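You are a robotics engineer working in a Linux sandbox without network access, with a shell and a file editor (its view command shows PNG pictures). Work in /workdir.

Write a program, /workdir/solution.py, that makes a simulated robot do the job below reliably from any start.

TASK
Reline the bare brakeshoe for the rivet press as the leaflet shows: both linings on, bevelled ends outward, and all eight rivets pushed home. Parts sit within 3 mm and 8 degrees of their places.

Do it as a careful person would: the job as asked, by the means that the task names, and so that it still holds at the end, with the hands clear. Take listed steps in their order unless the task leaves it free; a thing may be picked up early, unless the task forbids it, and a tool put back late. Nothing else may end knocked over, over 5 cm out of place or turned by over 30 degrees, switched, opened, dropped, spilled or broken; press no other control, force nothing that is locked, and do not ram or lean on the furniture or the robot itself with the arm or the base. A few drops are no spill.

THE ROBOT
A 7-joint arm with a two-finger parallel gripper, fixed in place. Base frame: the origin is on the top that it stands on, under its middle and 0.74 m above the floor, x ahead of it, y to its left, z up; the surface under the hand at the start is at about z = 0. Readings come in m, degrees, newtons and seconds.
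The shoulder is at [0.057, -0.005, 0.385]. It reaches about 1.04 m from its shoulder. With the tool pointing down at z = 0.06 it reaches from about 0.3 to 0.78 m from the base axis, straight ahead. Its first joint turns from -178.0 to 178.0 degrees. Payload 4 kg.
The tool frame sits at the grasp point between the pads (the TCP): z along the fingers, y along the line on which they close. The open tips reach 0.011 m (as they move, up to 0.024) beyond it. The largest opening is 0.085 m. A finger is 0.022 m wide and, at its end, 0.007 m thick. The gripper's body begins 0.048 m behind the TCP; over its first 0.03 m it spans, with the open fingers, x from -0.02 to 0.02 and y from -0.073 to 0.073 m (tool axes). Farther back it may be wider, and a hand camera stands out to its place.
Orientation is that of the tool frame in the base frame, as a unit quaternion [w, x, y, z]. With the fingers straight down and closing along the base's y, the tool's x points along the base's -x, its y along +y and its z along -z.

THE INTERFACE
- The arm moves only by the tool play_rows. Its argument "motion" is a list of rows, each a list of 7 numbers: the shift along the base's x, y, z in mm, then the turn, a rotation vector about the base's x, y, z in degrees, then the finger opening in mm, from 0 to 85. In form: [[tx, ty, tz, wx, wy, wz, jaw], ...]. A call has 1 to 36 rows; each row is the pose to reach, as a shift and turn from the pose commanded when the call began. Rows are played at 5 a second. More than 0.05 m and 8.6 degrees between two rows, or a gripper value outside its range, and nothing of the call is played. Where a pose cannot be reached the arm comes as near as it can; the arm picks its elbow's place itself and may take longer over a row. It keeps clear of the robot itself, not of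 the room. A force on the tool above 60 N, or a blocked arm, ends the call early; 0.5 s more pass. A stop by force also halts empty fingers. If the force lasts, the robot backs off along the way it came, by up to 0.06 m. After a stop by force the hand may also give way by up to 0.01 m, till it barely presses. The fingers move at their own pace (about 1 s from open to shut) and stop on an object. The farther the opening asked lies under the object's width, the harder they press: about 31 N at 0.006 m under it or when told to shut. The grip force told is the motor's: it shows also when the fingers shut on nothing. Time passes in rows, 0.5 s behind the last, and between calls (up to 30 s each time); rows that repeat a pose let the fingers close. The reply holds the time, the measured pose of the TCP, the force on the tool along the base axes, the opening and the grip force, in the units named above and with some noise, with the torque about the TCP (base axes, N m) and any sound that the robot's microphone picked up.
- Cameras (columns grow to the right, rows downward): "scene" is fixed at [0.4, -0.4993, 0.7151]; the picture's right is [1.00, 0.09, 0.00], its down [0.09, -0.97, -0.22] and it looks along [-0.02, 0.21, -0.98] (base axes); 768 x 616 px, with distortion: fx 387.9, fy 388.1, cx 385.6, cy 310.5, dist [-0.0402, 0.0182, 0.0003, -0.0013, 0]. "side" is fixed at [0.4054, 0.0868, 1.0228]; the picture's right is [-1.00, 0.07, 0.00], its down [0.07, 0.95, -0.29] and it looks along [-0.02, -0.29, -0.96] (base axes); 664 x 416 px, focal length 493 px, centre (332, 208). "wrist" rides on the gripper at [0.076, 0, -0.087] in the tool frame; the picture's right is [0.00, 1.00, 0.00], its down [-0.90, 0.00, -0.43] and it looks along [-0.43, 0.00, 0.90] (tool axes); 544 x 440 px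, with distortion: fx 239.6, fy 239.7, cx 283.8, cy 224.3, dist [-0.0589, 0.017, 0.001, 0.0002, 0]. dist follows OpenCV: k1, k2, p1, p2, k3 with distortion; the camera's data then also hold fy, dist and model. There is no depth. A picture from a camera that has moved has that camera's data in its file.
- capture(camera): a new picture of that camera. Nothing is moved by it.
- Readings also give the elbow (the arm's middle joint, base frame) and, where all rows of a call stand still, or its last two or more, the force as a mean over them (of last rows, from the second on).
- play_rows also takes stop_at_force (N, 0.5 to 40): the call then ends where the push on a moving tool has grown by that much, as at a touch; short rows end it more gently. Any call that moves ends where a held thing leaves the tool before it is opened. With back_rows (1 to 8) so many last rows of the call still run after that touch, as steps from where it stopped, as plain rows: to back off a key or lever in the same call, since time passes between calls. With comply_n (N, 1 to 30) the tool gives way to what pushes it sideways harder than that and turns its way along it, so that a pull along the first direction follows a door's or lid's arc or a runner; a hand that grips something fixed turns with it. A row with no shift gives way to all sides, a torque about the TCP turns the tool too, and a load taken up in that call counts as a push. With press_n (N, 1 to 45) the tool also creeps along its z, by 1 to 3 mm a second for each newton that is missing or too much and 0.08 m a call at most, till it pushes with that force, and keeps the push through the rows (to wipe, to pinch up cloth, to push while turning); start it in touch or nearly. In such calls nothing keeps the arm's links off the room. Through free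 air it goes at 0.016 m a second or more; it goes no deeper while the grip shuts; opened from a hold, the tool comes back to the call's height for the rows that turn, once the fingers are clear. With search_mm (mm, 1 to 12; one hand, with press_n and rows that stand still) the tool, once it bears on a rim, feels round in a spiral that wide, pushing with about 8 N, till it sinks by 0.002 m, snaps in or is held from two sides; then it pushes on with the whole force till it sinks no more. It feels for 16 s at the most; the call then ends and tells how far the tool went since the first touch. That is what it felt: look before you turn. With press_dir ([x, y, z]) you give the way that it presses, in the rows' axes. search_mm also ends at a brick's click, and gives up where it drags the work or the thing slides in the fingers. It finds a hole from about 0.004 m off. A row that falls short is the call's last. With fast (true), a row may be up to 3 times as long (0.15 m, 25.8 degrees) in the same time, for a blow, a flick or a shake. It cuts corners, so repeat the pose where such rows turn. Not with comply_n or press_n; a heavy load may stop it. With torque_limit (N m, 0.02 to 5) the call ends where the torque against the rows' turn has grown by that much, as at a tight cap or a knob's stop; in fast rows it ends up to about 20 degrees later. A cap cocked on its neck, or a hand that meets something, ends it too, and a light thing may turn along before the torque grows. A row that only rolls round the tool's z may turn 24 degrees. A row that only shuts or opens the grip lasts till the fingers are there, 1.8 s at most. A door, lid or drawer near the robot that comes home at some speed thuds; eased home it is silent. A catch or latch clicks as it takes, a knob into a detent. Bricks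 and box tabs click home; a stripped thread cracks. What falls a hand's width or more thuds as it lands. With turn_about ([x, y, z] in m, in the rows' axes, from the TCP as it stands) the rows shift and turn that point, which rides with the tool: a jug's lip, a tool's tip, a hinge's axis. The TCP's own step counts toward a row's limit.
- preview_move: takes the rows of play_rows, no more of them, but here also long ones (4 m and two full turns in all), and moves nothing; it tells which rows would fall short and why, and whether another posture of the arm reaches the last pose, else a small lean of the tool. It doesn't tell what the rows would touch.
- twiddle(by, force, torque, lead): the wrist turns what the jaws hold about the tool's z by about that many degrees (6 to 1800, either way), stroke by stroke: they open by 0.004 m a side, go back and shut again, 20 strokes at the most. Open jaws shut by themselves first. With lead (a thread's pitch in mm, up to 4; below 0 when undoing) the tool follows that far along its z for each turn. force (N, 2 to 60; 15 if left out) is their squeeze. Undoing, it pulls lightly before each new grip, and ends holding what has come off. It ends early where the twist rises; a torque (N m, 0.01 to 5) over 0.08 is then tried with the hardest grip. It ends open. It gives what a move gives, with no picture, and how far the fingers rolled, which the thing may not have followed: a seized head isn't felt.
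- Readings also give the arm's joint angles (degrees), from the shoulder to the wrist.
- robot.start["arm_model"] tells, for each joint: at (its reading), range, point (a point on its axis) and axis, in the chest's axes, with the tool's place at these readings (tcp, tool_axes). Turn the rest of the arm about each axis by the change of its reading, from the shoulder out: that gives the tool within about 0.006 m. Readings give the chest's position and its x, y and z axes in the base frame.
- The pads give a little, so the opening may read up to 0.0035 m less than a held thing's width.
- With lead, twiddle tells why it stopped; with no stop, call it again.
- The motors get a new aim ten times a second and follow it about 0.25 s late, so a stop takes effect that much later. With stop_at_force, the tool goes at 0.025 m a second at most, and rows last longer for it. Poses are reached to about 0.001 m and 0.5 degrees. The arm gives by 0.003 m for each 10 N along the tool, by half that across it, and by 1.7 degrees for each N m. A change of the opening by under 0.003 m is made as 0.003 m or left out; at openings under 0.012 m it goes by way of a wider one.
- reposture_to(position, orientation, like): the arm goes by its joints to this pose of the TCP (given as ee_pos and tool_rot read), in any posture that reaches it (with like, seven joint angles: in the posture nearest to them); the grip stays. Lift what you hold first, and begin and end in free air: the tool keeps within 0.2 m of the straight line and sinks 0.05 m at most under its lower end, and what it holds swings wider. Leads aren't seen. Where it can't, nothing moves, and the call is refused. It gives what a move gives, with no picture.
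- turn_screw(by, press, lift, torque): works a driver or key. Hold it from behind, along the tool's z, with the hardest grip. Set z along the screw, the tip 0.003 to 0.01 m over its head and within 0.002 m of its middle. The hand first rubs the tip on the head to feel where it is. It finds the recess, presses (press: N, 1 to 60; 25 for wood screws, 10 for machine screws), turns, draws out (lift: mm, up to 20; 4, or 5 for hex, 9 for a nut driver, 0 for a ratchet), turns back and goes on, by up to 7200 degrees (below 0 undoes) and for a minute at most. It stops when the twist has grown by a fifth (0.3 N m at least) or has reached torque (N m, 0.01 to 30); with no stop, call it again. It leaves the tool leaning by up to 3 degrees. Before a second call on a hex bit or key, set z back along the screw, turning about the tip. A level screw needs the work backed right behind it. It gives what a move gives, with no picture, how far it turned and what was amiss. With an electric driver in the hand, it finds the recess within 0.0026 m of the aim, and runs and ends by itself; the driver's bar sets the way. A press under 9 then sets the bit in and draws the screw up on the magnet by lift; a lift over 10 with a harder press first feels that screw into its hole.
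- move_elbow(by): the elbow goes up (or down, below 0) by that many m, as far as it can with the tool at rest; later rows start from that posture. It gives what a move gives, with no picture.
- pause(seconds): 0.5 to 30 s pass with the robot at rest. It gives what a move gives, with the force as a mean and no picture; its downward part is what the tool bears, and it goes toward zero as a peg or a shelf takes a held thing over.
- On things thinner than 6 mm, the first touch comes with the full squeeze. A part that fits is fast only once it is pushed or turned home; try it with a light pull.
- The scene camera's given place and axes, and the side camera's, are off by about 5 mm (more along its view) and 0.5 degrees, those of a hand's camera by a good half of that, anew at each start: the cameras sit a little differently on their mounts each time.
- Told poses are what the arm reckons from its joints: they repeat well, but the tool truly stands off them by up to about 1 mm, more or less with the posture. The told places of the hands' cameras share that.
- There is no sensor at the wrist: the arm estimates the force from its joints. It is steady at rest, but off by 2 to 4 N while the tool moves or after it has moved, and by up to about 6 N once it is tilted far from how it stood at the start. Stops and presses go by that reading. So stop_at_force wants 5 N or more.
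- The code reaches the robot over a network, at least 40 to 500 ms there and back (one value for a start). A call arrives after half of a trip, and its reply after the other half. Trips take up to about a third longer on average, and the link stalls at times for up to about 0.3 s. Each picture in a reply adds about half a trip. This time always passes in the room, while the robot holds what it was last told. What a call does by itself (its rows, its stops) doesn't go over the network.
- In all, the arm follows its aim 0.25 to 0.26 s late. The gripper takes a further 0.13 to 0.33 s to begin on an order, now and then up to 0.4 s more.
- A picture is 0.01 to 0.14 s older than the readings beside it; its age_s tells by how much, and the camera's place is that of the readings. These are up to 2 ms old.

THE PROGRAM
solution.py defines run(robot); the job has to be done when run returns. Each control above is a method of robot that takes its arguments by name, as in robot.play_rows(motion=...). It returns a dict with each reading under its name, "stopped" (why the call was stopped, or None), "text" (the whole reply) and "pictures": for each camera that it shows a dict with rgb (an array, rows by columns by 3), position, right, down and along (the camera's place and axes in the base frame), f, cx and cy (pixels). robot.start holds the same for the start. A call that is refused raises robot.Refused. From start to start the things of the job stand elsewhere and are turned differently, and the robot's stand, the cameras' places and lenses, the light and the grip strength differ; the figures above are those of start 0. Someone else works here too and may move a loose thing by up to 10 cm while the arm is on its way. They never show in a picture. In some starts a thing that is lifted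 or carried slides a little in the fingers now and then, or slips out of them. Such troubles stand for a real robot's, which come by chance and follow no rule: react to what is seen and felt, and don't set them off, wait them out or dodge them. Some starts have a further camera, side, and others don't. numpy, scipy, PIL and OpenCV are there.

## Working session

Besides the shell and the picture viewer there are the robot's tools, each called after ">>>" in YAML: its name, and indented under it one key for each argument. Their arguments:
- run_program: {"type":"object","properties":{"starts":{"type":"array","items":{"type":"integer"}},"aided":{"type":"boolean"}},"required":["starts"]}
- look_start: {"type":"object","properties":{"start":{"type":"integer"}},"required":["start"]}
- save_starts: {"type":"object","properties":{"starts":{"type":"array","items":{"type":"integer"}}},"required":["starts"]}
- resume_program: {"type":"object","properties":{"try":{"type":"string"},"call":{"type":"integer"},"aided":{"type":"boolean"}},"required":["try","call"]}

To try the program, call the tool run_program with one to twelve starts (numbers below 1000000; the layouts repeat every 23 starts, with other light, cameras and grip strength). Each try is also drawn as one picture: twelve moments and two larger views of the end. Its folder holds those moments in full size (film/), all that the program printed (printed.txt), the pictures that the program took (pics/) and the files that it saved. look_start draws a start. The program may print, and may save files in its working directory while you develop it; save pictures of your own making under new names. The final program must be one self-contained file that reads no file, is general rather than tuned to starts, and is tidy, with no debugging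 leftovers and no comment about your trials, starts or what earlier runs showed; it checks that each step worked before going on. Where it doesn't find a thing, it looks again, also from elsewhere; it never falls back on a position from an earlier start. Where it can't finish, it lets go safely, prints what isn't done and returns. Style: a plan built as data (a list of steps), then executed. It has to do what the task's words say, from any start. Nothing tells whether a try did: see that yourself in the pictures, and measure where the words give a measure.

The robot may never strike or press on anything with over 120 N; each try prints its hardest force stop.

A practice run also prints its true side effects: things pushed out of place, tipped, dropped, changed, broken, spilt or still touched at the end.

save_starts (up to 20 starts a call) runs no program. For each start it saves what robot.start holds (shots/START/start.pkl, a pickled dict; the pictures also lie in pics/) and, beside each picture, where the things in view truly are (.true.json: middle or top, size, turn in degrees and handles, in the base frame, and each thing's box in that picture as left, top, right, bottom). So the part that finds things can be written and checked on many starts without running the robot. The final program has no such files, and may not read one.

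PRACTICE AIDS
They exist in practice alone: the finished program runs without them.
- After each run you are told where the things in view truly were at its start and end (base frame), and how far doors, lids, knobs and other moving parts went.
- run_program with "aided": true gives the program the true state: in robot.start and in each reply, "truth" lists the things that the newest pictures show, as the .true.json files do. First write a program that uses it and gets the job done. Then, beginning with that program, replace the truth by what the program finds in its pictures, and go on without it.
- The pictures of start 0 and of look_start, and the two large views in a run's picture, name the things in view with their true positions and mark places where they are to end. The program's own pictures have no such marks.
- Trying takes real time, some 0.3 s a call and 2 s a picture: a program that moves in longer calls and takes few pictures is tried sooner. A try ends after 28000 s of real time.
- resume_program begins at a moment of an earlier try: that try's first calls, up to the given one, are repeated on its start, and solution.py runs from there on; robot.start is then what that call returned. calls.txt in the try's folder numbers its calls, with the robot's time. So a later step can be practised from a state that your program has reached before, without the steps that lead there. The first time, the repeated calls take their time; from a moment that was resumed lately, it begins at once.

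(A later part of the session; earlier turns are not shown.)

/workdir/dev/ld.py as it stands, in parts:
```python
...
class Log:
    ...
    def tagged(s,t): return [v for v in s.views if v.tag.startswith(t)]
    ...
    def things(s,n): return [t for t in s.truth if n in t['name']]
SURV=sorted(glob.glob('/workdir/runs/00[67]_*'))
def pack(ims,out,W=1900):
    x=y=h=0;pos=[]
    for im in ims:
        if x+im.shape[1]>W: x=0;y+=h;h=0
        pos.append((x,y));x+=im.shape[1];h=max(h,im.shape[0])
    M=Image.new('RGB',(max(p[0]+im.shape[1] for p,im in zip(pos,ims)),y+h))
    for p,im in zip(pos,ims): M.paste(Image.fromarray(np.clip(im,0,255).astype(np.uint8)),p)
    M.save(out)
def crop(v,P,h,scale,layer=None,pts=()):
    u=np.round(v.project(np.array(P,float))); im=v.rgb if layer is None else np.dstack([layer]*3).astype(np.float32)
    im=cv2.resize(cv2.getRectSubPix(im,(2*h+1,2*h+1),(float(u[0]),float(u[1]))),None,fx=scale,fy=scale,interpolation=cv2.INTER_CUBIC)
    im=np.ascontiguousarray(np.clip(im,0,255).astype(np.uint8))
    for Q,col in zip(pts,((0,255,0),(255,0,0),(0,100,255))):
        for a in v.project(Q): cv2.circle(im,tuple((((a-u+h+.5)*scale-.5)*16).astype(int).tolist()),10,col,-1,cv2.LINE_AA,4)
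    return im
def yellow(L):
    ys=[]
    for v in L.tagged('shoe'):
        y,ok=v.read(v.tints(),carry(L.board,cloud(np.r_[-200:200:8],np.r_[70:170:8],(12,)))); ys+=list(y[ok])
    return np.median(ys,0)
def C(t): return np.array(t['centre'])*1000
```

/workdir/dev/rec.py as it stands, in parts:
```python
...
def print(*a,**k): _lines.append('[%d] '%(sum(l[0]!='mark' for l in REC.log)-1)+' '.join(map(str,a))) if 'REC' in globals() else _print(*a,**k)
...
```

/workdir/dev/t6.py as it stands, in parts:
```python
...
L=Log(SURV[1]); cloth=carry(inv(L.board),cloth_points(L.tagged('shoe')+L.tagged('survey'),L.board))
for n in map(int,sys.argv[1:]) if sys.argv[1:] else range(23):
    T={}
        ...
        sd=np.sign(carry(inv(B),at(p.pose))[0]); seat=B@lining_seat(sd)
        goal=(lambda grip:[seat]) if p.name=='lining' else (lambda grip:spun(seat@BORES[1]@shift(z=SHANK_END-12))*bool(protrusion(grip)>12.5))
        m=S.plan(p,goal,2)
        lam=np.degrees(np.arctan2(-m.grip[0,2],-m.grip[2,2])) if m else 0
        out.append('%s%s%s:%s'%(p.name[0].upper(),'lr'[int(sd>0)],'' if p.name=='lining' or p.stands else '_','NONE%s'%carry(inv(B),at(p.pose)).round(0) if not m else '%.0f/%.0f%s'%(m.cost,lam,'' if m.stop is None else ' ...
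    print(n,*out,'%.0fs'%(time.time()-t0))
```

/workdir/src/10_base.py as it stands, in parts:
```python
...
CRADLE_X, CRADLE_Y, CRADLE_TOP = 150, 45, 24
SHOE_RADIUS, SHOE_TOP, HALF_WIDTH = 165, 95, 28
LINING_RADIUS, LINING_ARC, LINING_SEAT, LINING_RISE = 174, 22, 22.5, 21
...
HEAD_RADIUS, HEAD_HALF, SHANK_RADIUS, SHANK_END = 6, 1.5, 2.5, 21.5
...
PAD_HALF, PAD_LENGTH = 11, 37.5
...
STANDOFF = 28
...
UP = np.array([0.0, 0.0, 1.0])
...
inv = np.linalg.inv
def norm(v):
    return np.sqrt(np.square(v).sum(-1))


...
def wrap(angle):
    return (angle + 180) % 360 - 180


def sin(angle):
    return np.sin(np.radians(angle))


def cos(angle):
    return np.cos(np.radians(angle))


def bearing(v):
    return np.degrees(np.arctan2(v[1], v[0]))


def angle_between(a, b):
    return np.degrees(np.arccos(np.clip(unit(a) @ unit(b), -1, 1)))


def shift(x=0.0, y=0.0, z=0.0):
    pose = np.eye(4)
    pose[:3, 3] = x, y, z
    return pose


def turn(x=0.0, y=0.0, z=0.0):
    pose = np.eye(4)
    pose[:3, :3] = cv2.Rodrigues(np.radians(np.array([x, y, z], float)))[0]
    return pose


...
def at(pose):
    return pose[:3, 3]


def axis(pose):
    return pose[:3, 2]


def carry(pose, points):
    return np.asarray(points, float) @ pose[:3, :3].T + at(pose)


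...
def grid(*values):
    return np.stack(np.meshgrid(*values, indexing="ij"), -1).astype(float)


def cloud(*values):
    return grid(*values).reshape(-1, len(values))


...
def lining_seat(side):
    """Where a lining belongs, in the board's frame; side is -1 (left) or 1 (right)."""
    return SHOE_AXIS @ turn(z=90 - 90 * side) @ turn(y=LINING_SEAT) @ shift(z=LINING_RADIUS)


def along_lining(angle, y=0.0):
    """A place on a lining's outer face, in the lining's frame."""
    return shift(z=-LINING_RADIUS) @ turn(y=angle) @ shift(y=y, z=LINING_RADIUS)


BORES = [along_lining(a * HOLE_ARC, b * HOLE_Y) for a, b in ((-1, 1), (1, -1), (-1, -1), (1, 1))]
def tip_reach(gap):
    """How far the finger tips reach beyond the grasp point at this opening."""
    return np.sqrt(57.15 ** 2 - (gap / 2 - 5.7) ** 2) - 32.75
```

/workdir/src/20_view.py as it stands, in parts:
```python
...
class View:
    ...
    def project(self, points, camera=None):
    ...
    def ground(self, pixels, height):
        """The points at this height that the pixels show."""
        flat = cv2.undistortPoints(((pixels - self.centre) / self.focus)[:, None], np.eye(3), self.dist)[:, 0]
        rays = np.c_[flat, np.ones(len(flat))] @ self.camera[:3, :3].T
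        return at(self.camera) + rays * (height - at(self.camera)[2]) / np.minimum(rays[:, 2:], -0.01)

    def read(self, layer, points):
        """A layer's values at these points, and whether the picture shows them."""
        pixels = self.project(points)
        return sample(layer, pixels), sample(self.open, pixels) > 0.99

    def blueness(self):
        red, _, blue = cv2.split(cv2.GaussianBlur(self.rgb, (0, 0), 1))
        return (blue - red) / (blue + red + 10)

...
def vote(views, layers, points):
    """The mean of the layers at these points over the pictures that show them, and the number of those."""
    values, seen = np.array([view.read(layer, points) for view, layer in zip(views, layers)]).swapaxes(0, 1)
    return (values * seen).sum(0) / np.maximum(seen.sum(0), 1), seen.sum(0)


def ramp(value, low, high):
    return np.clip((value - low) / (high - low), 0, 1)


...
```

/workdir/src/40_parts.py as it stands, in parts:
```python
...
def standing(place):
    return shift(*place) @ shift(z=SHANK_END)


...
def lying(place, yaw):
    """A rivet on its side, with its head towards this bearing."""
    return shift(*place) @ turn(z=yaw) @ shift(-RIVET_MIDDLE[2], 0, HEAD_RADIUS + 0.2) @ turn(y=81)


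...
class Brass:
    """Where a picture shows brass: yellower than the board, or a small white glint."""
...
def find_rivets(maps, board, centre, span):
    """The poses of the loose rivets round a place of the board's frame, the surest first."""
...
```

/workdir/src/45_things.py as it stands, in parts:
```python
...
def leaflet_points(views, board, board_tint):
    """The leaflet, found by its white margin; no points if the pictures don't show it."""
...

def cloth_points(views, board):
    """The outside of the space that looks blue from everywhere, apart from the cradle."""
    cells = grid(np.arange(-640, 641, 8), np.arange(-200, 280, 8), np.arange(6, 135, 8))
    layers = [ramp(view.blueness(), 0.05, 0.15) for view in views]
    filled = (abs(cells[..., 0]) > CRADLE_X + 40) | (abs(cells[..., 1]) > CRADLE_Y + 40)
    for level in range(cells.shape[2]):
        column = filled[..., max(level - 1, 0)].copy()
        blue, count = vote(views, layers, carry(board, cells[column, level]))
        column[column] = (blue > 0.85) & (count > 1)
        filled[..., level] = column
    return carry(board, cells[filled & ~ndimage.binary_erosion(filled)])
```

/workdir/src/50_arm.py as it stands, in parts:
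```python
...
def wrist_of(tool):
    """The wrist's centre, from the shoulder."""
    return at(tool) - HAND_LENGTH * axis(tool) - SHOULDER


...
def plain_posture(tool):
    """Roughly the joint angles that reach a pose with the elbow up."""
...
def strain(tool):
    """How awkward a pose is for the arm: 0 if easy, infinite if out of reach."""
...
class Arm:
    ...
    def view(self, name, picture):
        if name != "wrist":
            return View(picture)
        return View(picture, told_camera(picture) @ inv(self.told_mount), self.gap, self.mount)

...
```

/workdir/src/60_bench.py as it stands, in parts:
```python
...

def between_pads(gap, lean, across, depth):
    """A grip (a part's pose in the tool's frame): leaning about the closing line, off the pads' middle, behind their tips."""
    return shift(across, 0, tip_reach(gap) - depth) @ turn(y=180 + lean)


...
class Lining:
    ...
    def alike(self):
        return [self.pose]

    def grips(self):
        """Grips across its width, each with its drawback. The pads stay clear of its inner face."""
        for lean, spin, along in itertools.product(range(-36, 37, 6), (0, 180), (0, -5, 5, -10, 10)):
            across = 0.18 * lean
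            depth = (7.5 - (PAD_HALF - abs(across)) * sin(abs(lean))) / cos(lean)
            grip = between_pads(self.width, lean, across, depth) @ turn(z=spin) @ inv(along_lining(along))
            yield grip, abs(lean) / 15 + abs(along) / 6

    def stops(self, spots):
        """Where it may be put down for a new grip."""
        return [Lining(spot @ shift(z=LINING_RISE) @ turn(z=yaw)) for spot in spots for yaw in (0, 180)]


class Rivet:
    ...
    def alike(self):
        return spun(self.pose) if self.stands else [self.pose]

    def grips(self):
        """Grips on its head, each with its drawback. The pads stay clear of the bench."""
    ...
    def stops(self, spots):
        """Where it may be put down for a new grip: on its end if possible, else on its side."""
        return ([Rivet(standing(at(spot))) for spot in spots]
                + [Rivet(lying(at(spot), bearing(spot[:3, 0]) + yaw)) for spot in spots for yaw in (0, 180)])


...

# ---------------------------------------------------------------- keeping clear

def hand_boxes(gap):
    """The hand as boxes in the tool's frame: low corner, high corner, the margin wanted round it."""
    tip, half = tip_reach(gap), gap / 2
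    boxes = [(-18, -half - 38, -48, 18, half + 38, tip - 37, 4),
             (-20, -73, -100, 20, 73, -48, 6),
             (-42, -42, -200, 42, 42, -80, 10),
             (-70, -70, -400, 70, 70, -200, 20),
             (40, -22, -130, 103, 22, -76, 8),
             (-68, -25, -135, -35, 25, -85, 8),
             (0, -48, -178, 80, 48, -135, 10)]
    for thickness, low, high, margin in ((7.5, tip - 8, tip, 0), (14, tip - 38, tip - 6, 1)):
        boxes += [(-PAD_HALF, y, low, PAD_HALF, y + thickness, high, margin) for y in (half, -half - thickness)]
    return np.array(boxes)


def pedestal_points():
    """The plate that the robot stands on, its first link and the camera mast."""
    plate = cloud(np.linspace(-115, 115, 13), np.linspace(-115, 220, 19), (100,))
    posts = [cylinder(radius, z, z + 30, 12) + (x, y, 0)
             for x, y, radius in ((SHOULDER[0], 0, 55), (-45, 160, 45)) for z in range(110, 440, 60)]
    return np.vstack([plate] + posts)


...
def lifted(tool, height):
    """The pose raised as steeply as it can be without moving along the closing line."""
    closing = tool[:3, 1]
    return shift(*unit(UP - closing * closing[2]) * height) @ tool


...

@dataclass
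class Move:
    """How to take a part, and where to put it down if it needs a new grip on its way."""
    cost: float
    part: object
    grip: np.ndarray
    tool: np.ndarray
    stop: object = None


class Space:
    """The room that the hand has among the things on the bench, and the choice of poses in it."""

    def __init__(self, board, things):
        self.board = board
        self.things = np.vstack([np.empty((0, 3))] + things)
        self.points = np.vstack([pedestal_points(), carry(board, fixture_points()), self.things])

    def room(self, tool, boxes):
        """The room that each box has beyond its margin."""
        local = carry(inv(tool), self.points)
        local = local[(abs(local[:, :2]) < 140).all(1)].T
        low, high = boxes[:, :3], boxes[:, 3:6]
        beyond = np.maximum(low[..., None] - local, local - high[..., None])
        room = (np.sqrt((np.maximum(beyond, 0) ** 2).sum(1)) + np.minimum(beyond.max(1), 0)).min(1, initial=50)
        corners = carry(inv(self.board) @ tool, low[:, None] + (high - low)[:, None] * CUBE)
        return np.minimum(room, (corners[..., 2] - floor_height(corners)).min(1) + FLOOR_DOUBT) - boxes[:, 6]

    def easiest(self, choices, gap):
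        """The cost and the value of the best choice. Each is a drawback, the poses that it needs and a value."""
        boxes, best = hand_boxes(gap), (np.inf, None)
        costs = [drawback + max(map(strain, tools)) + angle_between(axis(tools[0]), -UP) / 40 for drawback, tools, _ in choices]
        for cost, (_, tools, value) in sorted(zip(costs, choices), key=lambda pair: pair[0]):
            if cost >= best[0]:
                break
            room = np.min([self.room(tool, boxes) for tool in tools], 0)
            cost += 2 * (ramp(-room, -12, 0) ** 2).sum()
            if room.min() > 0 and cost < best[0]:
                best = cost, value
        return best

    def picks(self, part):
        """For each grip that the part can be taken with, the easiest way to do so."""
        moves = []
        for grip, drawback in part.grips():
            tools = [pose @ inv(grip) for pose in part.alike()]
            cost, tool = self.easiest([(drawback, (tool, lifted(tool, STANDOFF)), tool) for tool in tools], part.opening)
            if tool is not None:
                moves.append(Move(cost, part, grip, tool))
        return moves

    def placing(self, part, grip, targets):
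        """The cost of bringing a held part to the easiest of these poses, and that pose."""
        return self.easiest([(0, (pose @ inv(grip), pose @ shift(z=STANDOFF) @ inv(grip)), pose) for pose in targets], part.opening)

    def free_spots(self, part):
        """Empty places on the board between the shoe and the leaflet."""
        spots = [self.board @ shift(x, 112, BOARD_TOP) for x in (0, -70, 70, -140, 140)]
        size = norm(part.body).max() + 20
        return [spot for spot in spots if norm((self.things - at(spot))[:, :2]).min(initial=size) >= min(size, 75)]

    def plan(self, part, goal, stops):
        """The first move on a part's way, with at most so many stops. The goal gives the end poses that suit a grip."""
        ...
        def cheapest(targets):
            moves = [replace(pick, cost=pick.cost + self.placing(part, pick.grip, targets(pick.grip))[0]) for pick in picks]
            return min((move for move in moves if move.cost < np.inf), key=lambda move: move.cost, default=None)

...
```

```bash
cd /workdir && python - <<'E'
s=open('dev/t6.py').read()
s=s.replace("        lam=","""        if not m and sys.argv[1:]:
            print(' picks',[(round(k.cost,1),round(np.degrees(np.arctan2(-k.grip[0,2],-k.grip[2,2])))) for k in S.picks(p)],len(S.free_spots(p)),at(p.pose),'yaw',wrap(bearing(axis(p.pose))-bearing(B[:3,0])))
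            if p.name=='rivet':
                for grip,_ in list(p.grips())[::2]: t=p.pose@inv(grip); print('   ',strain(t),S.room(t,hand_boxes(23)).round(0))
                for k in S.picks(p)[:1]:
                    for q in p.stops(S.free_spots(p))[0].alike()[::4]: t=q@inv(k.grip); print('     ',strain(t),S.room(t,hand_boxes(23)).round(0),np.round(plain_posture(t)))
            else:
                for grip,_ in list(p.grips()):
                    t=p.pose@inv(grip)
                    if norm(wrist_of(t))>250: print('   ',norm(wrist_of(t)).round(),norm(wrist_of(lifted(t,28))).round(),strain(t),S.room(t,hand_boxes(72)).round(0),np.round(plain_posture(t)))
        lam=""").replace("range(23)","range(22)")
open('dev/t6.py','w').write(s)
E
OMP_NUM_THREADS=1 python dev/t6.py 12 16 2
```

```text
 picks [] 5 [349.15 652.53   6.2 ] yaw -101.0
    1.539341607904286 [ 2.  4. 25. 30. 42. 20. 40. -8.  4. -5.  7.]
    1.0723272038251102 [ 0. 13. 28. 30. 42. 33. 40. -8.  4. -5.  7.]
    0.7631595341912619 [-1. 22. 35. 30. 42. 42. 40. -8.  4. -4.  8.]
    0.8571213379740357 [-2. 31. 40. 30. 42. 42. 40. -8.  4. -4.  8.]
    1.699380072089116 [-1. 32. 40. 30. 42. 42. 40. -8.  4. -4.  9.]
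    inf [ 0. 27. 40. 30. 42. 42. 40. -8.  4. -4.  8.]
    inf [-1. 18. 40. 30. 32. 42. 40. -8.  4. -4.  8.]
12 Ll:1/-0 Lr:7/-35 Rl:2/-0 Rl:2/-0 Rl_:NONE[-373.   84.    6.] Rl:2/-0 Rr:4/16 Rr:4/16 Rr:4/16 Rr:4/16 2s
 picks [] 5 [180. 166.  33.] yaw 90.0
    381.0 375.0 inf [ -1. -14.  14.  30.  42.  32.  40.  19.  19.  23.  23.] [  71.   57.    0.  120.    0.   39. -161.]
    420.0 414.0 inf [  1. -14.  19.  30.  42.  12.  40.  18.  18.  22.  22.] [  73.   60.    0.  112.    0.   48. -163.]
    342.0 337.0 1.9534372424812254 [ -1. -14.  13.  30.  42.  33.  40.  19.  19.  23.  23.] [  69.   55.    0.  127.    0.   29. -159.]
    458.0 452.0 inf [ 6.  1. 15. 12. 42. -9. 40. 16. 16. 20. 20.] [  74.   64.    0.  104.    0.   57. -164.]
    303.0 299.0 1.8298880197734257 [  1. -14.  13.  30.  42.  32.  40.  17.  17.  22.  22.] [  66.   53.    0.  134.    0.   19. -156.]
    352.0 347.0 1.983829647879808 [ -0. -14.  15.  30.  42.  38.  40.  20.  20.  24.  24.] [  70.   54.    0.  125.    0.   31. -160.]
    391.0 386.0 inf [  1. -14.  18.  30.  42.  22.  40.  19.  19.  23.  23.] [  72.   57.    0.  118.    0.   40. -162.]
    312.0 309.0 1.867128510345646 [  1. -14.  13.  30.  42.  33.  40.  19.  19.  24.  24.] [  67.   52.    0.  132.    0.   21. -157.]
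    430.0 425.0 inf [ 3. -5. 24. 30. 42.  1. 40. 16. 16. 20. 20.] [  73.   61.    0.  110.    0.   49. -163.]
    274.0 270.0 1.955945626316832 [  2. -14.  14.  30.  42.  32.  40.  18.  18.  22.  22.] [  64.   52.    0.  139.    0.   11. -154.]
    322.0 319.0 1.9017362274473877 [  1. -14.  16.  30.  42.  36.  40.  20.  20.  24.  24.] [  68.   52.    0.  131.    0.   22. -158.]
    362.0 358.0 inf [  2. -14.  18.  30.  42.  33.  40.  19.  19.  23.  23.] [  70.   54.    0.  123.    0.   32. -160.]
    283.0 280.0 1.7582740799708036 [  1. -14.  15.  30.  42.  34.  40.  20.  20.  24.  24.] [  65.   51.    0.  138.    0.   12. -155.]
    401.0 397.0 inf [  4. -11.  23.  30.  42.  12.  40.  16.  16.  20.  20.] [  72.   57.    0.  116.    0.   41. -162.]
    292.0 290.0 1.7989981016511163 [ -3. -12.  17.  30.  42.  36.  40.  20.  20.  25.  25.] [  65.   50.    0.  136.    0.   13. -155.]
    332.0 329.0 1.9337430489951153 [ -0. -14.  19.  30.  42.  42.  40.  19.  19.  23.  23.] [  69.   52.    0.  129.    0.   23. -159.]
    254.0 251.0 3.4844838452211016 [ -2. -12.  19.  30.  42.  36.  40.  20.  20.  25.  25.] [  61.   50.    0.  143.    0.   -6. -151.]
    372.0 368.0 inf [  3. -14.  22.  30.  42.  22.  40.  16.  16.  20.  20.] [  71.   54.    0.  121.    0.   32. -161.]
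    263.0 261.0 2.8054928058623636 [ -1. -13.  19.  30.  42.  38.  40.  20.  20.  25.  25.] [  63.   49.    0.  141.    0.   -5. -153.]
    302.0 299.0 1.8367125596128668 [ -1. -14.  19.  30.  42.  41.  40.  19.  19.  23.  23.] [  66.   50.    0.  134.    0.   13. -156.]
    342.0 338.0 1.9631729474349287 [  1. -14.  21.  30.  42.  34.  40.  16.  16.  21.  21.] [  69.   52.    0.  127.    0.   23. -159.]
    253.0 250.0 1.955698209413638 [  3. -14.  22.  30.  38.  42.  40.  18.  18.  23.  23.] [ 61.  49.   0. 143.   0.  -9.  29.]
    272.0 270.0 2.100451491299094 [  1. -14.  20.  30.  42.  40.  40.  19.  19.  24.  23.] [  64.   49.    0.  140.    0.    5. -154.]
    312.0 309.0 1.8714071165994204 [  3. -14.  20.  30.  42.  42.  40.  16.  16.  21.  21.] [  67.   50.    0.  133.    0.   14. -157.]
    282.0 279.0 0.0 [  5. -14.  20.  30.  24.  42.  40.  16.  16.  21.  21.] [ 65.  49.   0. 138.   0.   5.  25.]
    282.0 279.0 1.7576037122784947 [  5. -14.  20.  30.  42.  42.  40.  16.  16.  21.  21.] [  65.   49.    0.  138.    0.    5. -155.]
    272.0 270.0 0.3850083632224732 [  1. -14.  20.  30.  34.  42.  40.  19.  19.  23.  24.] [ 64.  49.   0. 140.   0.   5.  26.]
    312.0 309.0 0.0 [  3. -14.  20.  30.  11.  42.  40.  16.  16.  21.  21.] [ 67.  50.   0. 133.   0.  14.  23.]
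    253.0 250.0 3.572107884537189 [  3. -14.  22.  30.  40.  42.  40.  18.  18.  23.  23.] [  61.   49.    0.  143.    0.   -9. -151.]
    263.0 261.0 1.135911331201596 [ -1. -13.  19.  30.  37.  42.  40.  20.  20.  25.  25.] [ 63.  49.   0. 141.   0.  -5.  27.]
    302.0 299.0 0.0 [ -1. -14.  19.  30.  21.  42.  40.  19.  19.  23.  23.] [ 66.  50.   0. 134.   0.  13.  24.]
    342.0 338.0 0.0 [  1. -14.  21.  30.  -1.  42.  40.  16.  16.  21.  21.] [ 69.  52.   0. 127.   0.  23.  21.]
    292.0 290.0 0.0 [ -3. -12.  17.  30.  30.  42.  40.  20.  20.  25.  25.] [ 65.  50.   0. 136.   0.  13.  25.]
    332.0 329.0 0.0 [ -0. -14.  19.  30.   9.  42.  40.  19.  19.  23.  23.] [ 69.  52.   0. 129.   0.  23.  21.]
    254.0 251.0 1.864435717126214 [ -2. -12.  19.  30.  36.  42.  40.  20.  20.  25.  25.] [ 61.  50.   0. 143.   0.  -6.  29.]
    372.0 368.0 0.0 [  3. -14.  22.  30. -12.  42.  35.  16.  16.  20.  20.] [ 71.  54.   0. 121.   0.  32.  19.]
    322.0 319.0 0.0 [  1. -14.  16.  30.  18.  42.  40.  20.  20.  24.  24.] [ 68.  52.   0. 131.   0.  22.  22.]
    362.0 358.0 0.0 [  2. -14.  18.  30.  -3.  42.  40.  19.  19.  23.  23.] [ 70.  54.   0. 123.   0.  32.  20.]
    283.0 280.0 0.0 [  1. -14.  15.  30.  35.  42.  40.  20.  20.  24.  24.] [ 65.  51.   0. 138.   0.  12.  25.]
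    401.0 397.0 0.0 [  4. -11.  23.  30. -17.  42.  18.  16.  16.  20.  20.] [ 72.  57.   0. 116.   0.  41.  18.]
    352.0 347.0 0.0 [ -0. -14.  15.  30.   7.  42.  40.  20.  20.  24.  24.] [ 70.  54.   0. 125.   0.  31.  20.]
    391.0 386.0 0.0 [  1. -14.  18.  30. -12.  42.  25.  19.  19.  23.  23.] [ 72.  57.   0. 118.   0.  40.  18.]
    312.0 309.0 0.0 [  1. -14.  13.  30.  27.  42.  40.  19.  19.  24.  24.] [ 67.  52.   0. 132.   0.  21.  23.]
    430.0 425.0 0.0 [  3.  -5.  24.  30. -17.  42.   2.  16.  16.  20.  20.] [ 73.  61.   0. 110.   0.  49.  17.]
    274.0 270.0 0.24136690943510986 [  2. -14.  14.  30.  35.  42.  40.  18.  18.  22.  22.] [ 64.  52.   0. 139.   0.  11.  26.]
    381.0 375.0 0.0 [ -1. -14.  14.  30.  -3.  42.  31.  19.  19.  23.  23.] [ 71.  57.   0. 120.   0.  39.  19.]
    420.0 414.0 0.0 [  1. -14.  19.  30. -17.  42.   8.  18.  18.  22.  22.] [ 73.  60.   0. 112.   0.  48.  17.]
    342.0 337.0 0.0 [ -1. -14.  13.  30.  16.  42.  40.  19.  19.  23.  23.] [ 69.  55.   0. 127.   0.  29.  21.]
    458.0 452.0 0.0 [  6.   1.  15.  12. -17.  42. -13.  16.  16.  20.  20.] [ 74.  64.   0. 104.   0.  57.  16.]
    303.0 299.0 0.0 [  1. -14.  13.  30.  35.  42.  40.  17.  17.  22.  22.] [ 66.  53.   0. 134.   0.  19.  24.]
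16 Ll:2/-6 Lr:NONE[264. -35.  33.] Rl:5/24 Rl:7/32 Rl:5/24 Rl:6/16 Rr:4/16 Rr:5/24 Rr:4/16 Rr:4/16 1s
 picks [] 5 [338.25  47.1   18.2 ] yaw 9.0
    0.6061983627984521 [  7.  23.  -5. -16.  42.  -2.  37.  -3.  -0.  -3.  -3.]
    0.4272479129305945 [ 8. 26. 19. -1. 42.  8. 40. -3. -0. -3. -3.]
    0.17440308300131416 [10. 30. 40. 27. 42. 23. 40. -2. -0. -3. -3.]
    0.0 [16. 39. 40. 30. 42. 42. 40. -1. -0. -2. -2.]
    0.0 [18. 44. 40. 30. 42. 42. 40. -0. -0. -3. -3.]
    0.0 [23. 44. 40. 30. 18. 42. 40. -3. -0. -3. -2.]
    0.0 [21. 44. 40. 30. -1. 42. 27. -2. -0. -3. -1.]
2 Ll:1/-0 Lr:7/-35 Rl:3/8 Rl:2/-0 Rl:2/-0 Rl:2/-0 Rr:4/16 Rr:4/16 Rr:4/16 Rr_:NONE[233.  73.  18.] 2s
```

```bash
cd /workdir && rm -f view/a.png; OMP_NUM_THREADS=1 python - <<'E'
exec(open('dev/ld.py').read())
L=Log('runs/006_start16'); ims=[]
def rim(x,y0,y1,z): return np.r_[cloud((x,),np.arange(y0,y1,10),(z,)),cloud(np.arange(-x,x,10),(y0,y1),(z,))]
for v in L.tagged('shoe')[:1]+L.tagged('shoe')[3:]+L.tagged('survey1')[:2]+L.tagged('survey1')[3:]:
    im=np.ascontiguousarray(v.rgb.astype(np.uint8))
    for a in v.project(rim(115,-115,220,100)): cv2.circle(im,tuple(a.astype(int).tolist()),1,(0,255,0),-1)
    ims.append(im); print(at(v.camera))
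pack(ims,'view/a.png')
E
```

```text
[229.84 425.73 359.77]
[252.25 359.99 272.8 ]
[199.4  429.3  277.65]
[219.23 179.28 251.51]
[357.41 133.8  244.34]
[232.95 182.84 227.21]
```

View /workdir/view/a.png

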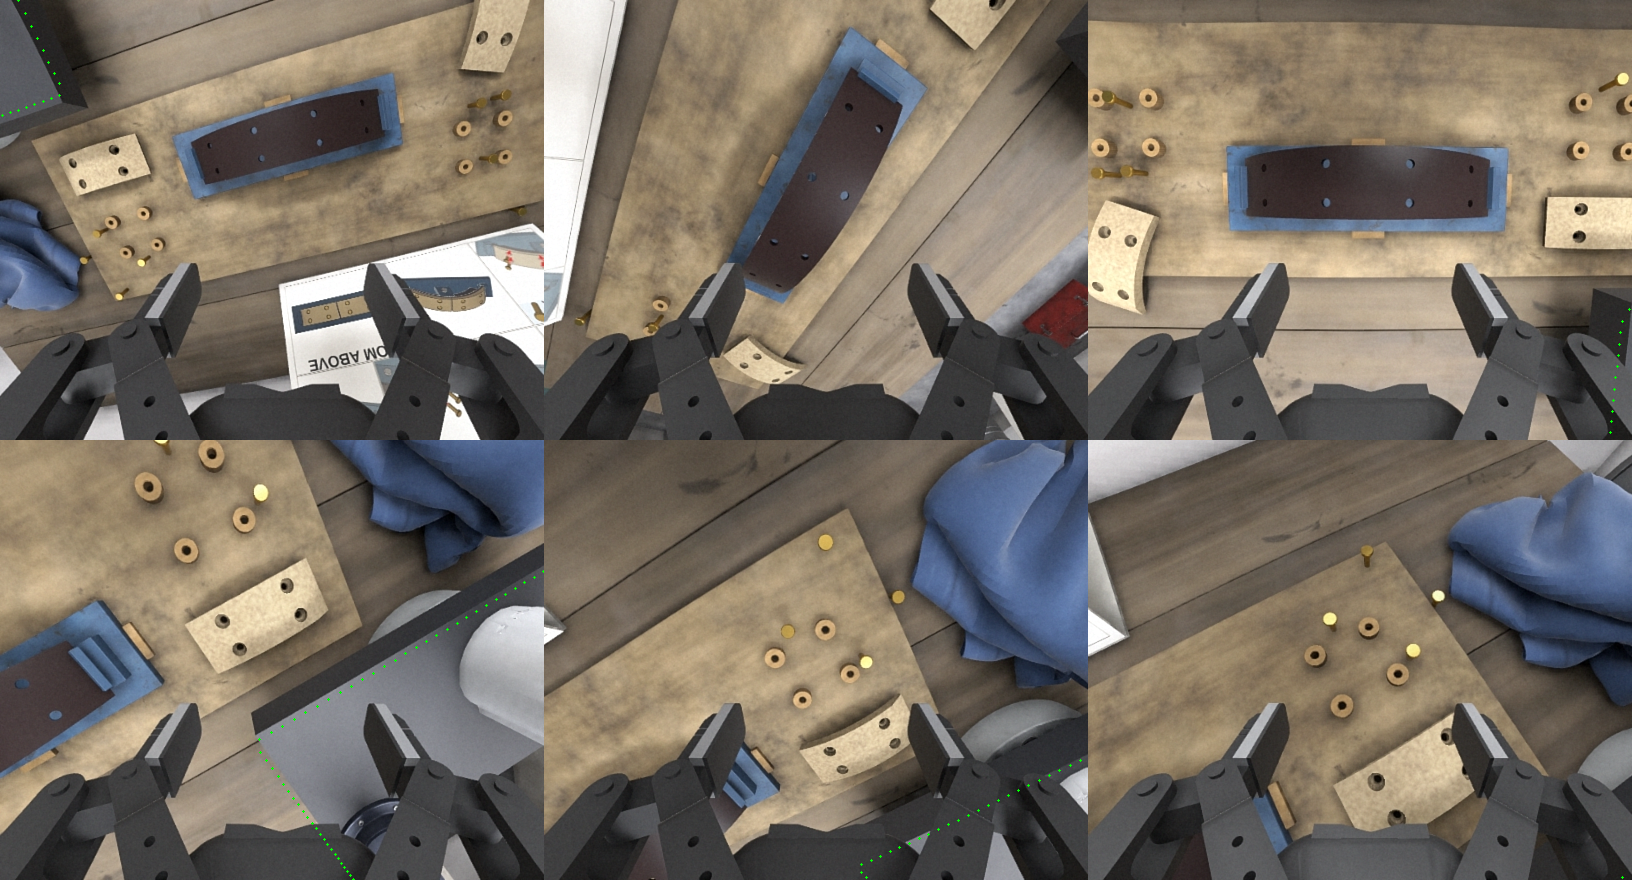

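```bash
cd /workdir && python - <<'E'
p='src/60_bench.py'; s=open(p).read()
a=s.index('def between_pads'); b=s.index('# ---------------------------------------------------------------- keeping clear')
s=s[:a]+'''@dataclass
class Grip:
    """How a part sits in the hand. A rough grip only serves to move it to where it can be taken well."""
    pose: np.ndarray
    width: float
    drawback: float
    rough: bool = False

    @property
    def opening(self):
        return self.width + 11

    def tool(self, part_pose):
        return part_pose @ inv(self.pose)


def between_pads(width, lean, across, depth):
    """A pose in the tool's frame: leaning about the closing line, off the pads' middle, this far over their lower corner."""
    behind = (depth - (PAD_HALF - abs(across)) * sin(abs(lean))) / cos(lean)
    return shift(across, 0, tip_reach(width) - behind) @ turn(y=180 + lean)


def spun(pose):
    return [pose @ turn(z=spin) for spin in range(0, 360, 12)]


class Lining:
    name, width = "lining", 2 * HALF_WIDTH
    body = np.array([at(along_lining(*place)) for place in
                     cloud(np.linspace(-LINING_ARC, LINING_ARC, 17), np.linspace(-HALF_WIDTH, HALF_WIDTH, 8))])

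    def __init__(self, pose):
        self.pose = pose

    def alike(self):
        return [self.pose]

    def grips(self):
        """Across its width. In a good grip the pads end short of its inner face, so that they miss the shoe."""
        for lean, spin in itertools.product(range(-36, 37, 6), (0, 180)):
            for along in (0, -5, 5, -10, 10):
                pose = between_pads(self.width, lean, 0.18 * lean, 7.5) @ turn(z=spin) @ inv(along_lining(along))
                yield Grip(pose, self.width, abs(lean) / 15 + abs(along) / 6)
            for roll in (-10, 10):
                pose = between_pads(self.width, lean, 0.1 * lean, 13) @ turn(x=roll) @ turn(z=spin)
                yield Grip(pose, self.width, abs(lean) / 15 + 2, rough=True)

    def stops(self, spots):
        """Where it may be put down for a new grip."""
        return [Lining(spot @ shift(z=LINING_RISE) @ turn(z=yaw)) for spot in spots for yaw in (0, 180)]


class Rivet:
    name, width, length = "rivet", 2 * HEAD_RADIUS, HEAD_HALF + SHANK_END
    body = np.vstack(RIVET_HULLS)[::3]

    def __init__(self, pose):
        self.tilt = angle_between(axis(pose), UP)
        self.stands = self.tilt < 45
        self.pose = pose if self.stands else shift(*at(pose)) @ turn(z=bearing(axis(pose))) @ turn(y=self.tilt)

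    def alike(self):
        return spun(self.pose) if self.stands else [self.pose]

    def grips(self):
        """Across its head; one that lies in a narrow place may also be taken from end to end."""
        if self.stands:
            for lean in range(0, 41, 8):
                yield Grip(between_pads(self.width, lean, min(0.3 * lean, 6), 5.5 + lean / 30), self.width, lean / 15)
            return
        for lean, spin in itertools.product((-45, -38, -30, -15, 0, 15, 30), (0, 180)):
            pose = between_pads(self.width, lean, 7 * np.sign(lean), HEAD_RADIUS - 0.5)
            yield Grip(turn(z=spin) @ pose @ turn(y=self.tilt), self.width, spin / 90, rough=True)
            pose = between_pads(self.length, lean, 8 * np.sign(lean), HEAD_RADIUS - 0.5) @ turn(z=90) @ shift(x=10)
            yield Grip(turn(z=spin) @ pose @ turn(y=self.tilt), self.length, 3 + abs(lean) / 15, rough=True)

    def stops(self, spots):
        """Where it may be put down for a new grip: on its end if possible, else on its side."""
        return ([Rivet(standing(at(spot))) for spot in spots]
                + [Rivet(lying(at(spot), bearing(spot[:3, 0]) + yaw)) for spot in spots for yaw in (0, 180)])


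def protrusion(grip):
    """How far a held rivet's end stands out beyond the finger tips."""
    corners = cloud((-PAD_HALF, PAD_HALF), (-grip.width / 2, grip.width / 2), (tip_reach(grip.width),))
    return SHANK_END + carry(inv(grip.pose), corners)[:, 2].min()


'''+s[b:]
s=s.replace('''    boxes = [(-18, -half - 38, -48, 18, half + 38, tip - 37, 4),
             (-20, -73, -100, 20, 73, -48, 6),''','''    links = max(half + 31, 56)
    boxes = [(-20, -links, -62, 20, links, tip - 37, 4),
             (-20, -70, -100, 20, 70, -62, 5),''')
s=s.replace("((7.5, tip - 8, tip, 0), (14, tip - 38, tip - 6, 1))","((7.5, tip - 15, tip, 0), (14, tip - 38, tip - 15, 1))")
s=s.replace("    grip: np.ndarray\n    tool","    grip: Grip\n    tool")
s=s.replace('''        for grip, drawback in part.grips():
            tools = [pose @ inv(grip) for pose in part.alike()]
            cost, tool = self.easiest([(drawback, (tool, lifted(tool, STANDOFF)), tool) for tool in tools], part.opening)''','''        for grip in part.grips():
            choices = [(grip.drawback, (tool, lifted(tool, STANDOFF)), tool) for tool in map(grip.tool, part.alike())]
            cost, tool = self.easiest(choices, grip.opening)''')
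s=s.replace('''def placing(self, part, grip, targets)''','def placing(self, grip, targets)').replace("self.placing(part, ","self.placing(")
s=s.replace("[(0, (pose @ inv(grip), pose @ shift(z=STANDOFF) @ inv(grip)), pose) for pose in targets], part.opening)","[(0, (tool, lifted(tool, STANDOFF)), tool @ grip.pose) for tool in map(grip.tool, targets)], grip.opening)")
open(p,'w').write(s)
s=open('dev/t6.py').read().replace(".grip[",".grip.pose[").replace("[seat])","[seat]*(not grip.rough))").replace("bool(protrusion(grip)>12.5)","bool(protrusion(grip)>12.5 and not grip.rough)")
s=s.replace("for grip,_ in","for grip in").replace("inv(grip)","inv(grip.pose)").replace("inv(k.grip)","inv(k.grip.pose)")
s=s.replace("        out.append(","        if not m or m.stop or m.cost>6: out.append(").replace("else '**')","else '**w%d'%m.grip.width)")
open('dev/t6.py','w').write(s)
E
OMP_NUM_THREADS=1 python dev/t6.py 2 3 4 5 7 8 12 16 19 20;  python - <<'E'
exec(open('dev/ld.py').read())
L=Log('runs/006_start16'); v=L.tagged('survey1')[0]; print(v.ground(np.array([[343.,395],[395,357],[360,368]]),105))
E
```

```text
2 Lr:7/-35 Rr_:25/0**w23 3s
 picks [] 5 [462.81 -13.61   6.2 ] yaw 143.0
    1.3046785021807372 [  2.  20. -32. -71.  42. -21.  -1.  -2.   3.  -5.  13.]
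    0.0 [  2.  20. -32. -71. -16.  42. -31.   3.  -2.  13.  -5.]
    1.2202297765791779 [  3.  33. -19. -55.  42. -19.  22.  -3.   3.  -4.  14.]
    0.0 [  3.  33. -19. -55. -25.  42. -28.   3.  -3.  14.  -4.]
    1.1023522878155847 [  4.  45.   4. -38.  42.  -7.  40.  -3.   3.  -3.  15.]
    0.0 [  4.  45.   4. -38. -27.  42. -26.   3.  -3.  15.  -3.]
    0.8097950141300733 [ 7. 45. 40. 22. 42. 28. 40. -3.  3.  1. 17.]
    0.0 [ 7. 45. 40. 22. -8. 42. 17.  3. -3. 17.  1.]
    0.44732170941112676 [10. 45. 40. 30. 29. 42. 40. -9.  3. -2. 17.]
    0.0 [10. 45. 40. 30. 15. 42. 40.  3. -9. 17. -2.]
    0.0 [14. 45. 40. 30.  6. 42. 33.  0.  3. -3. 17.]
    0.0 [14. 45. 40. 30. 42. 41. 40.  3.  0. 17. -3.]
    0.0 [ 12.  45.  28.  20. -19.  42. -10.  -0.   3.   0.  15.]
    0.0 [12. 45. 28. 20. 42.  4. 40.  3. -0. 15.  0.]
3 Lr:7/-35 Rr_:NONE[294. 198.   6.] 2s
4 Rl_:29/-30**w23 3s
5 Rr_:26/0**w23 2s
 picks [] 5 [322.   -97.88   6.2 ] yaw -61.0
    1.4344852740697251 [-24. -22. -28.   6.  -5.  -7.  16.   3.  -2.   0.  -0.]
    1.4344852740697251 [-24. -22. -28.   6.  -9. -10.   7.  -2.   3.  -0.   0.]
    inf [-22. -21. -32.  24.  -2.  -7.  15.   3.  -2.   0.   0.]
    inf [-22. -21. -32.  24.  -7.  -5.  13.  -2.   3.   0.   0.]
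    inf [-22. -21. -32.  30.  -3.  -8.  12.   3.  -3.   0.   2.]
    inf [-22. -21. -32.  30.  -7.  -5.  13.  -3.   3.   2.   0.]
    inf [-23. -21. -25.  30.  -3. -11.  14.   3.  -3.   0.   2.]
    inf [-23. -21. -25.  30. -13.  -1.  10.  -3.   3.   2.   0.]
    0.0 [-22. -20. -25.  30.   8. -13.  24.   3.  -9.   0.   3.]
    0.6895749458584545 [-22. -20. -25.  30. -10.   5.  16.  -9.   3.   3.   0.]
    0.0 [-22. -21. -25.  30.  23.  -5.  33.   3.  -9.   0.   2.]
    1.1440538740847765 [-22. -21. -25.  30. -10.  20.  28.  -9.   3.   2.   0.]
    0.0 [-22. -14. -15.  30.  22.  -6.  40.   3.  -1.   0.   2.]
    1.4676457488165713 [-22. -14. -15.  30.  -3.  38.  40.  -1.   3.   2.   0.]
7 Lr:7/-35 Rr_:NONE[378.  57.   6.] 2s
8 Lr:10/-24* 2s
12 Lr:7/-35 Rl_:28/-15**w23 3s
16 Lr:11/6* Rl:7/32 2s
19 Lr:7/-35 Rl_:27/15**w23 3s
 picks [(np.float64(10.6), 30)] 5 [362.94 -42.97   6.2 ] yaw 83.0
    inf [-18.  11.  19.  30.  15.  32.  40.  -9.   0.  -1.  -2.]
    0.0 [-18.  11.  19.  30.   1.  25.  40.   0.  -9.  -2.  -1.]
    inf [-20.   6.  15.  30.   6.  39.  40.  -9.   0.  -0.  -5.]
    0.0 [-20.   6.  15.  30.  18.  14.  40.   0.  -9.  -5.  -0.]
    inf [-21.  -1.   4.  30.  -1.  42.  40.  -9.   0.   1.  -7.]
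    0.0 [-21.  -1.   4.  30.  36.   4.  40.   0.  -9.  -7.   1.]
    inf [-22. -11. -17.  30.  -0.  31.  35.  -9.   0.   3.  -7.]
    0.0 [-22. -11. -17.  30.  32.  -4.  40.   0.  -9.  -7.   3.]
    inf [-24. -20. -23.  30.  11.  22.  18.  -9.   0.   3.  -7.]
    0.0 [-24. -20. -23.  30.  21.   6.  31.   0.  -9.  -7.   3.]
    inf [-24. -21. -22.  30.  22.  12.   9.  -9.   0.   3.  -7.]
    inf [-24. -21. -22.  30.  13.  18.  21.   0.  -9.  -7.   3.]
    inf [-23. -21. -19. -22.  22.  -4.   9.  -9.   0.   1.  -7.]
    inf [-23. -21. -19. -22.  -5.  28.   8.   0.  -9.  -7.   1.]
      0.0 [-47. -62. -39. -50. -17. -13. -40.  25.  -6.  26. -11.] [ 86.  91.   0.  76.   0.  88. -22.]
      0.0755161462613952 [-47. -62. -39. -65. -22. -13. -34.  25.  -6.  26. -11.] [ 88.  99.   0. 119.   0. -96.  24.]
      2.9264867640088745 [-42. -50. -39. -59. -22.  -1. -40.  25.  -6.  26. -11.] [   8.  102.    0.  122.    0. -106.  152.]
      1.8233332520803198 [-42. -50. -32. -78. -10. -23. -28.  25.  -6.  26. -11.] [   4.   91.    0.   83.    0.   85. -156.]
      inf [-42. -38. -34. -38. -28. -15. -19.  25.  -6.  26. -11.] [  20.  105.    0.   24.    0.  121. -124.]
      inf [-42. -47. -47. -38. -16. -13. -16.  25.  -6.  26. -11.] [ 40. 102.   0.  24.   0. 136. -96.]
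      inf [-42. -50. -27. -46. -23.  -1. -26.  25.  -6.  26. -11.] [ 60. 103.   0.  24.   0. 133. -68.]
      1.4024073441625244 [-44. -59. -49. -50. -10. -13. -34.  25.  -6.  26. -11.] [ 79.  99.   0.  45.   0. 107. -38.]
20 Rr_:NONE[373.  98.   6.] 2s
[[-25.62 201.28 105.  ]
 [-17.41 139.4  105.  ]
 [ -3.97 174.17 105.  ]]
```

```bash
cd /workdir && python - <<'E'
p='src/45_things.py'; s=open(p).read()
a=s.index('def cloth_points')
s=s[:a]+'''def cloth_points(views, board):
    """The outside of the heap that looks blue from everywhere, apart from the cradle."""
    floor = grid(np.arange(-640, 641, 6), np.arange(-200, 280, 6), (0,))[:, :, 0]
    layers = [ramp(view.blueness(), 0.05, 0.15) for view in views]
    heap = (abs(floor[..., 0]) > CRADLE_X + 40) | (abs(floor[..., 1]) > CRADLE_Y + 40)
    points = []
    for height in range(6, 135, 8):
        blue, count = vote(views, layers, carry(board, floor[heap] + height * UP))
        heap[heap] = (blue > 0.85) & (count > 1)
        heap = ndimage.binary_fill_holes(heap)
        inner = ndimage.binary_erosion(heap)
        points.append(floor[heap & ~inner] + height * UP)
        heap = inner
    return carry(board, np.vstack(points + [floor[heap] + height * UP]))


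'''
open(p,'w').write(s)
p='src/60_bench.py'; s=open(p).read().replace("(-45, 160, 45)","(-50, 160, 45)"); open(p,'w').write(s)
E
rm -f view/a.png; OMP_NUM_THREADS=1 python - <<'E'
exec(open('dev/ld.py').read())
ims=[]
for d in SURV:
    L=Log(d); ly=[t for t in L.things('rivet') if t['tilt']>40]
    if not ly: continue
    sd=int(np.sign(carry(inv(L.board),C(ly[0]))[0])); V=L.tagged('survey%d'%sd); A=L.tagged('shoe')+L.tagged('survey'); y=yellow(L)
    R=[Rivet(p) for p in find_rivets([Brass(v,y) for v in V],L.board,(290*sd,60),170)]
    for p in R:
        if p.stands: continue
        S=Space(L.board,[leaflet_points(A,L.board,y),cloth_points(A,L.board)])
        seat=L.board@lining_seat(sd); m=S.plan(p,lambda g:spun(seat@BORES[1]@shift(z=SHANK_END-12))*(not g.rough),2)
        print(L.name,carry(inv(L.board),at(p.pose)),'yaw',bearing(axis(p.pose)).round(),ly[0]['yaw'],[(round(float(k.cost),1),k.grip.width,round(angle_between(axis(k.tool),-UP))) for k in S.picks(p)],m and (m.cost,m.stop.stands))
        ims+=[crop(v,at(p.pose),36,3.2) for v in V[1:]]+[crop(V[2],at(p.pose),36,3.2,pts=[carry(p.pose,p.body)])]
pack(ims,'view/a.png')
E
```

```text
006_start3 [299.94 202.95   5.67] yaw -0.0 53.0 [(7.2, 12, 45), (5.2, 12, 38), (5.0, 12, 30), (4.7, 12, 15), (4.3, 12, 0), (4.6, 12, 15), (6.6, 12, 30)] (np.float64(15.620964346898448), np.True_)
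007_start12 [-380.07   98.26    5.08] yaw 60.0 169.0 [(6.3, 12, 15)] (np.float64(26.178853759008256), np.False_)
007_start19 [-229.3   202.89    5.1 ] yaw -5.0 -101.0 [(3.3, 12, 0), (3.1, 12, 15), (5.6, 12, 15), (3.4, 12, 30), (5.4, 12, 30)] (np.float64(21.732401398179043), np.False_)
007_start4 [-345.65  204.69    5.56] yaw 14.0 98.0 [(3.8, 12, 30), (5.3, 12, 30)] (np.float64(22.83940481679359), np.False_)
007_start7 [384.57  63.19   6.1 ] yaw -98.0 -151.0 [(5.7, 12, 15), (8.2, 12, 15), (5.8, 12, 0), (7.8, 12, 0), (4.0, 12, 30), (6.0, 12, 30)] (np.float64(24.94626124097787), np.False_)
```

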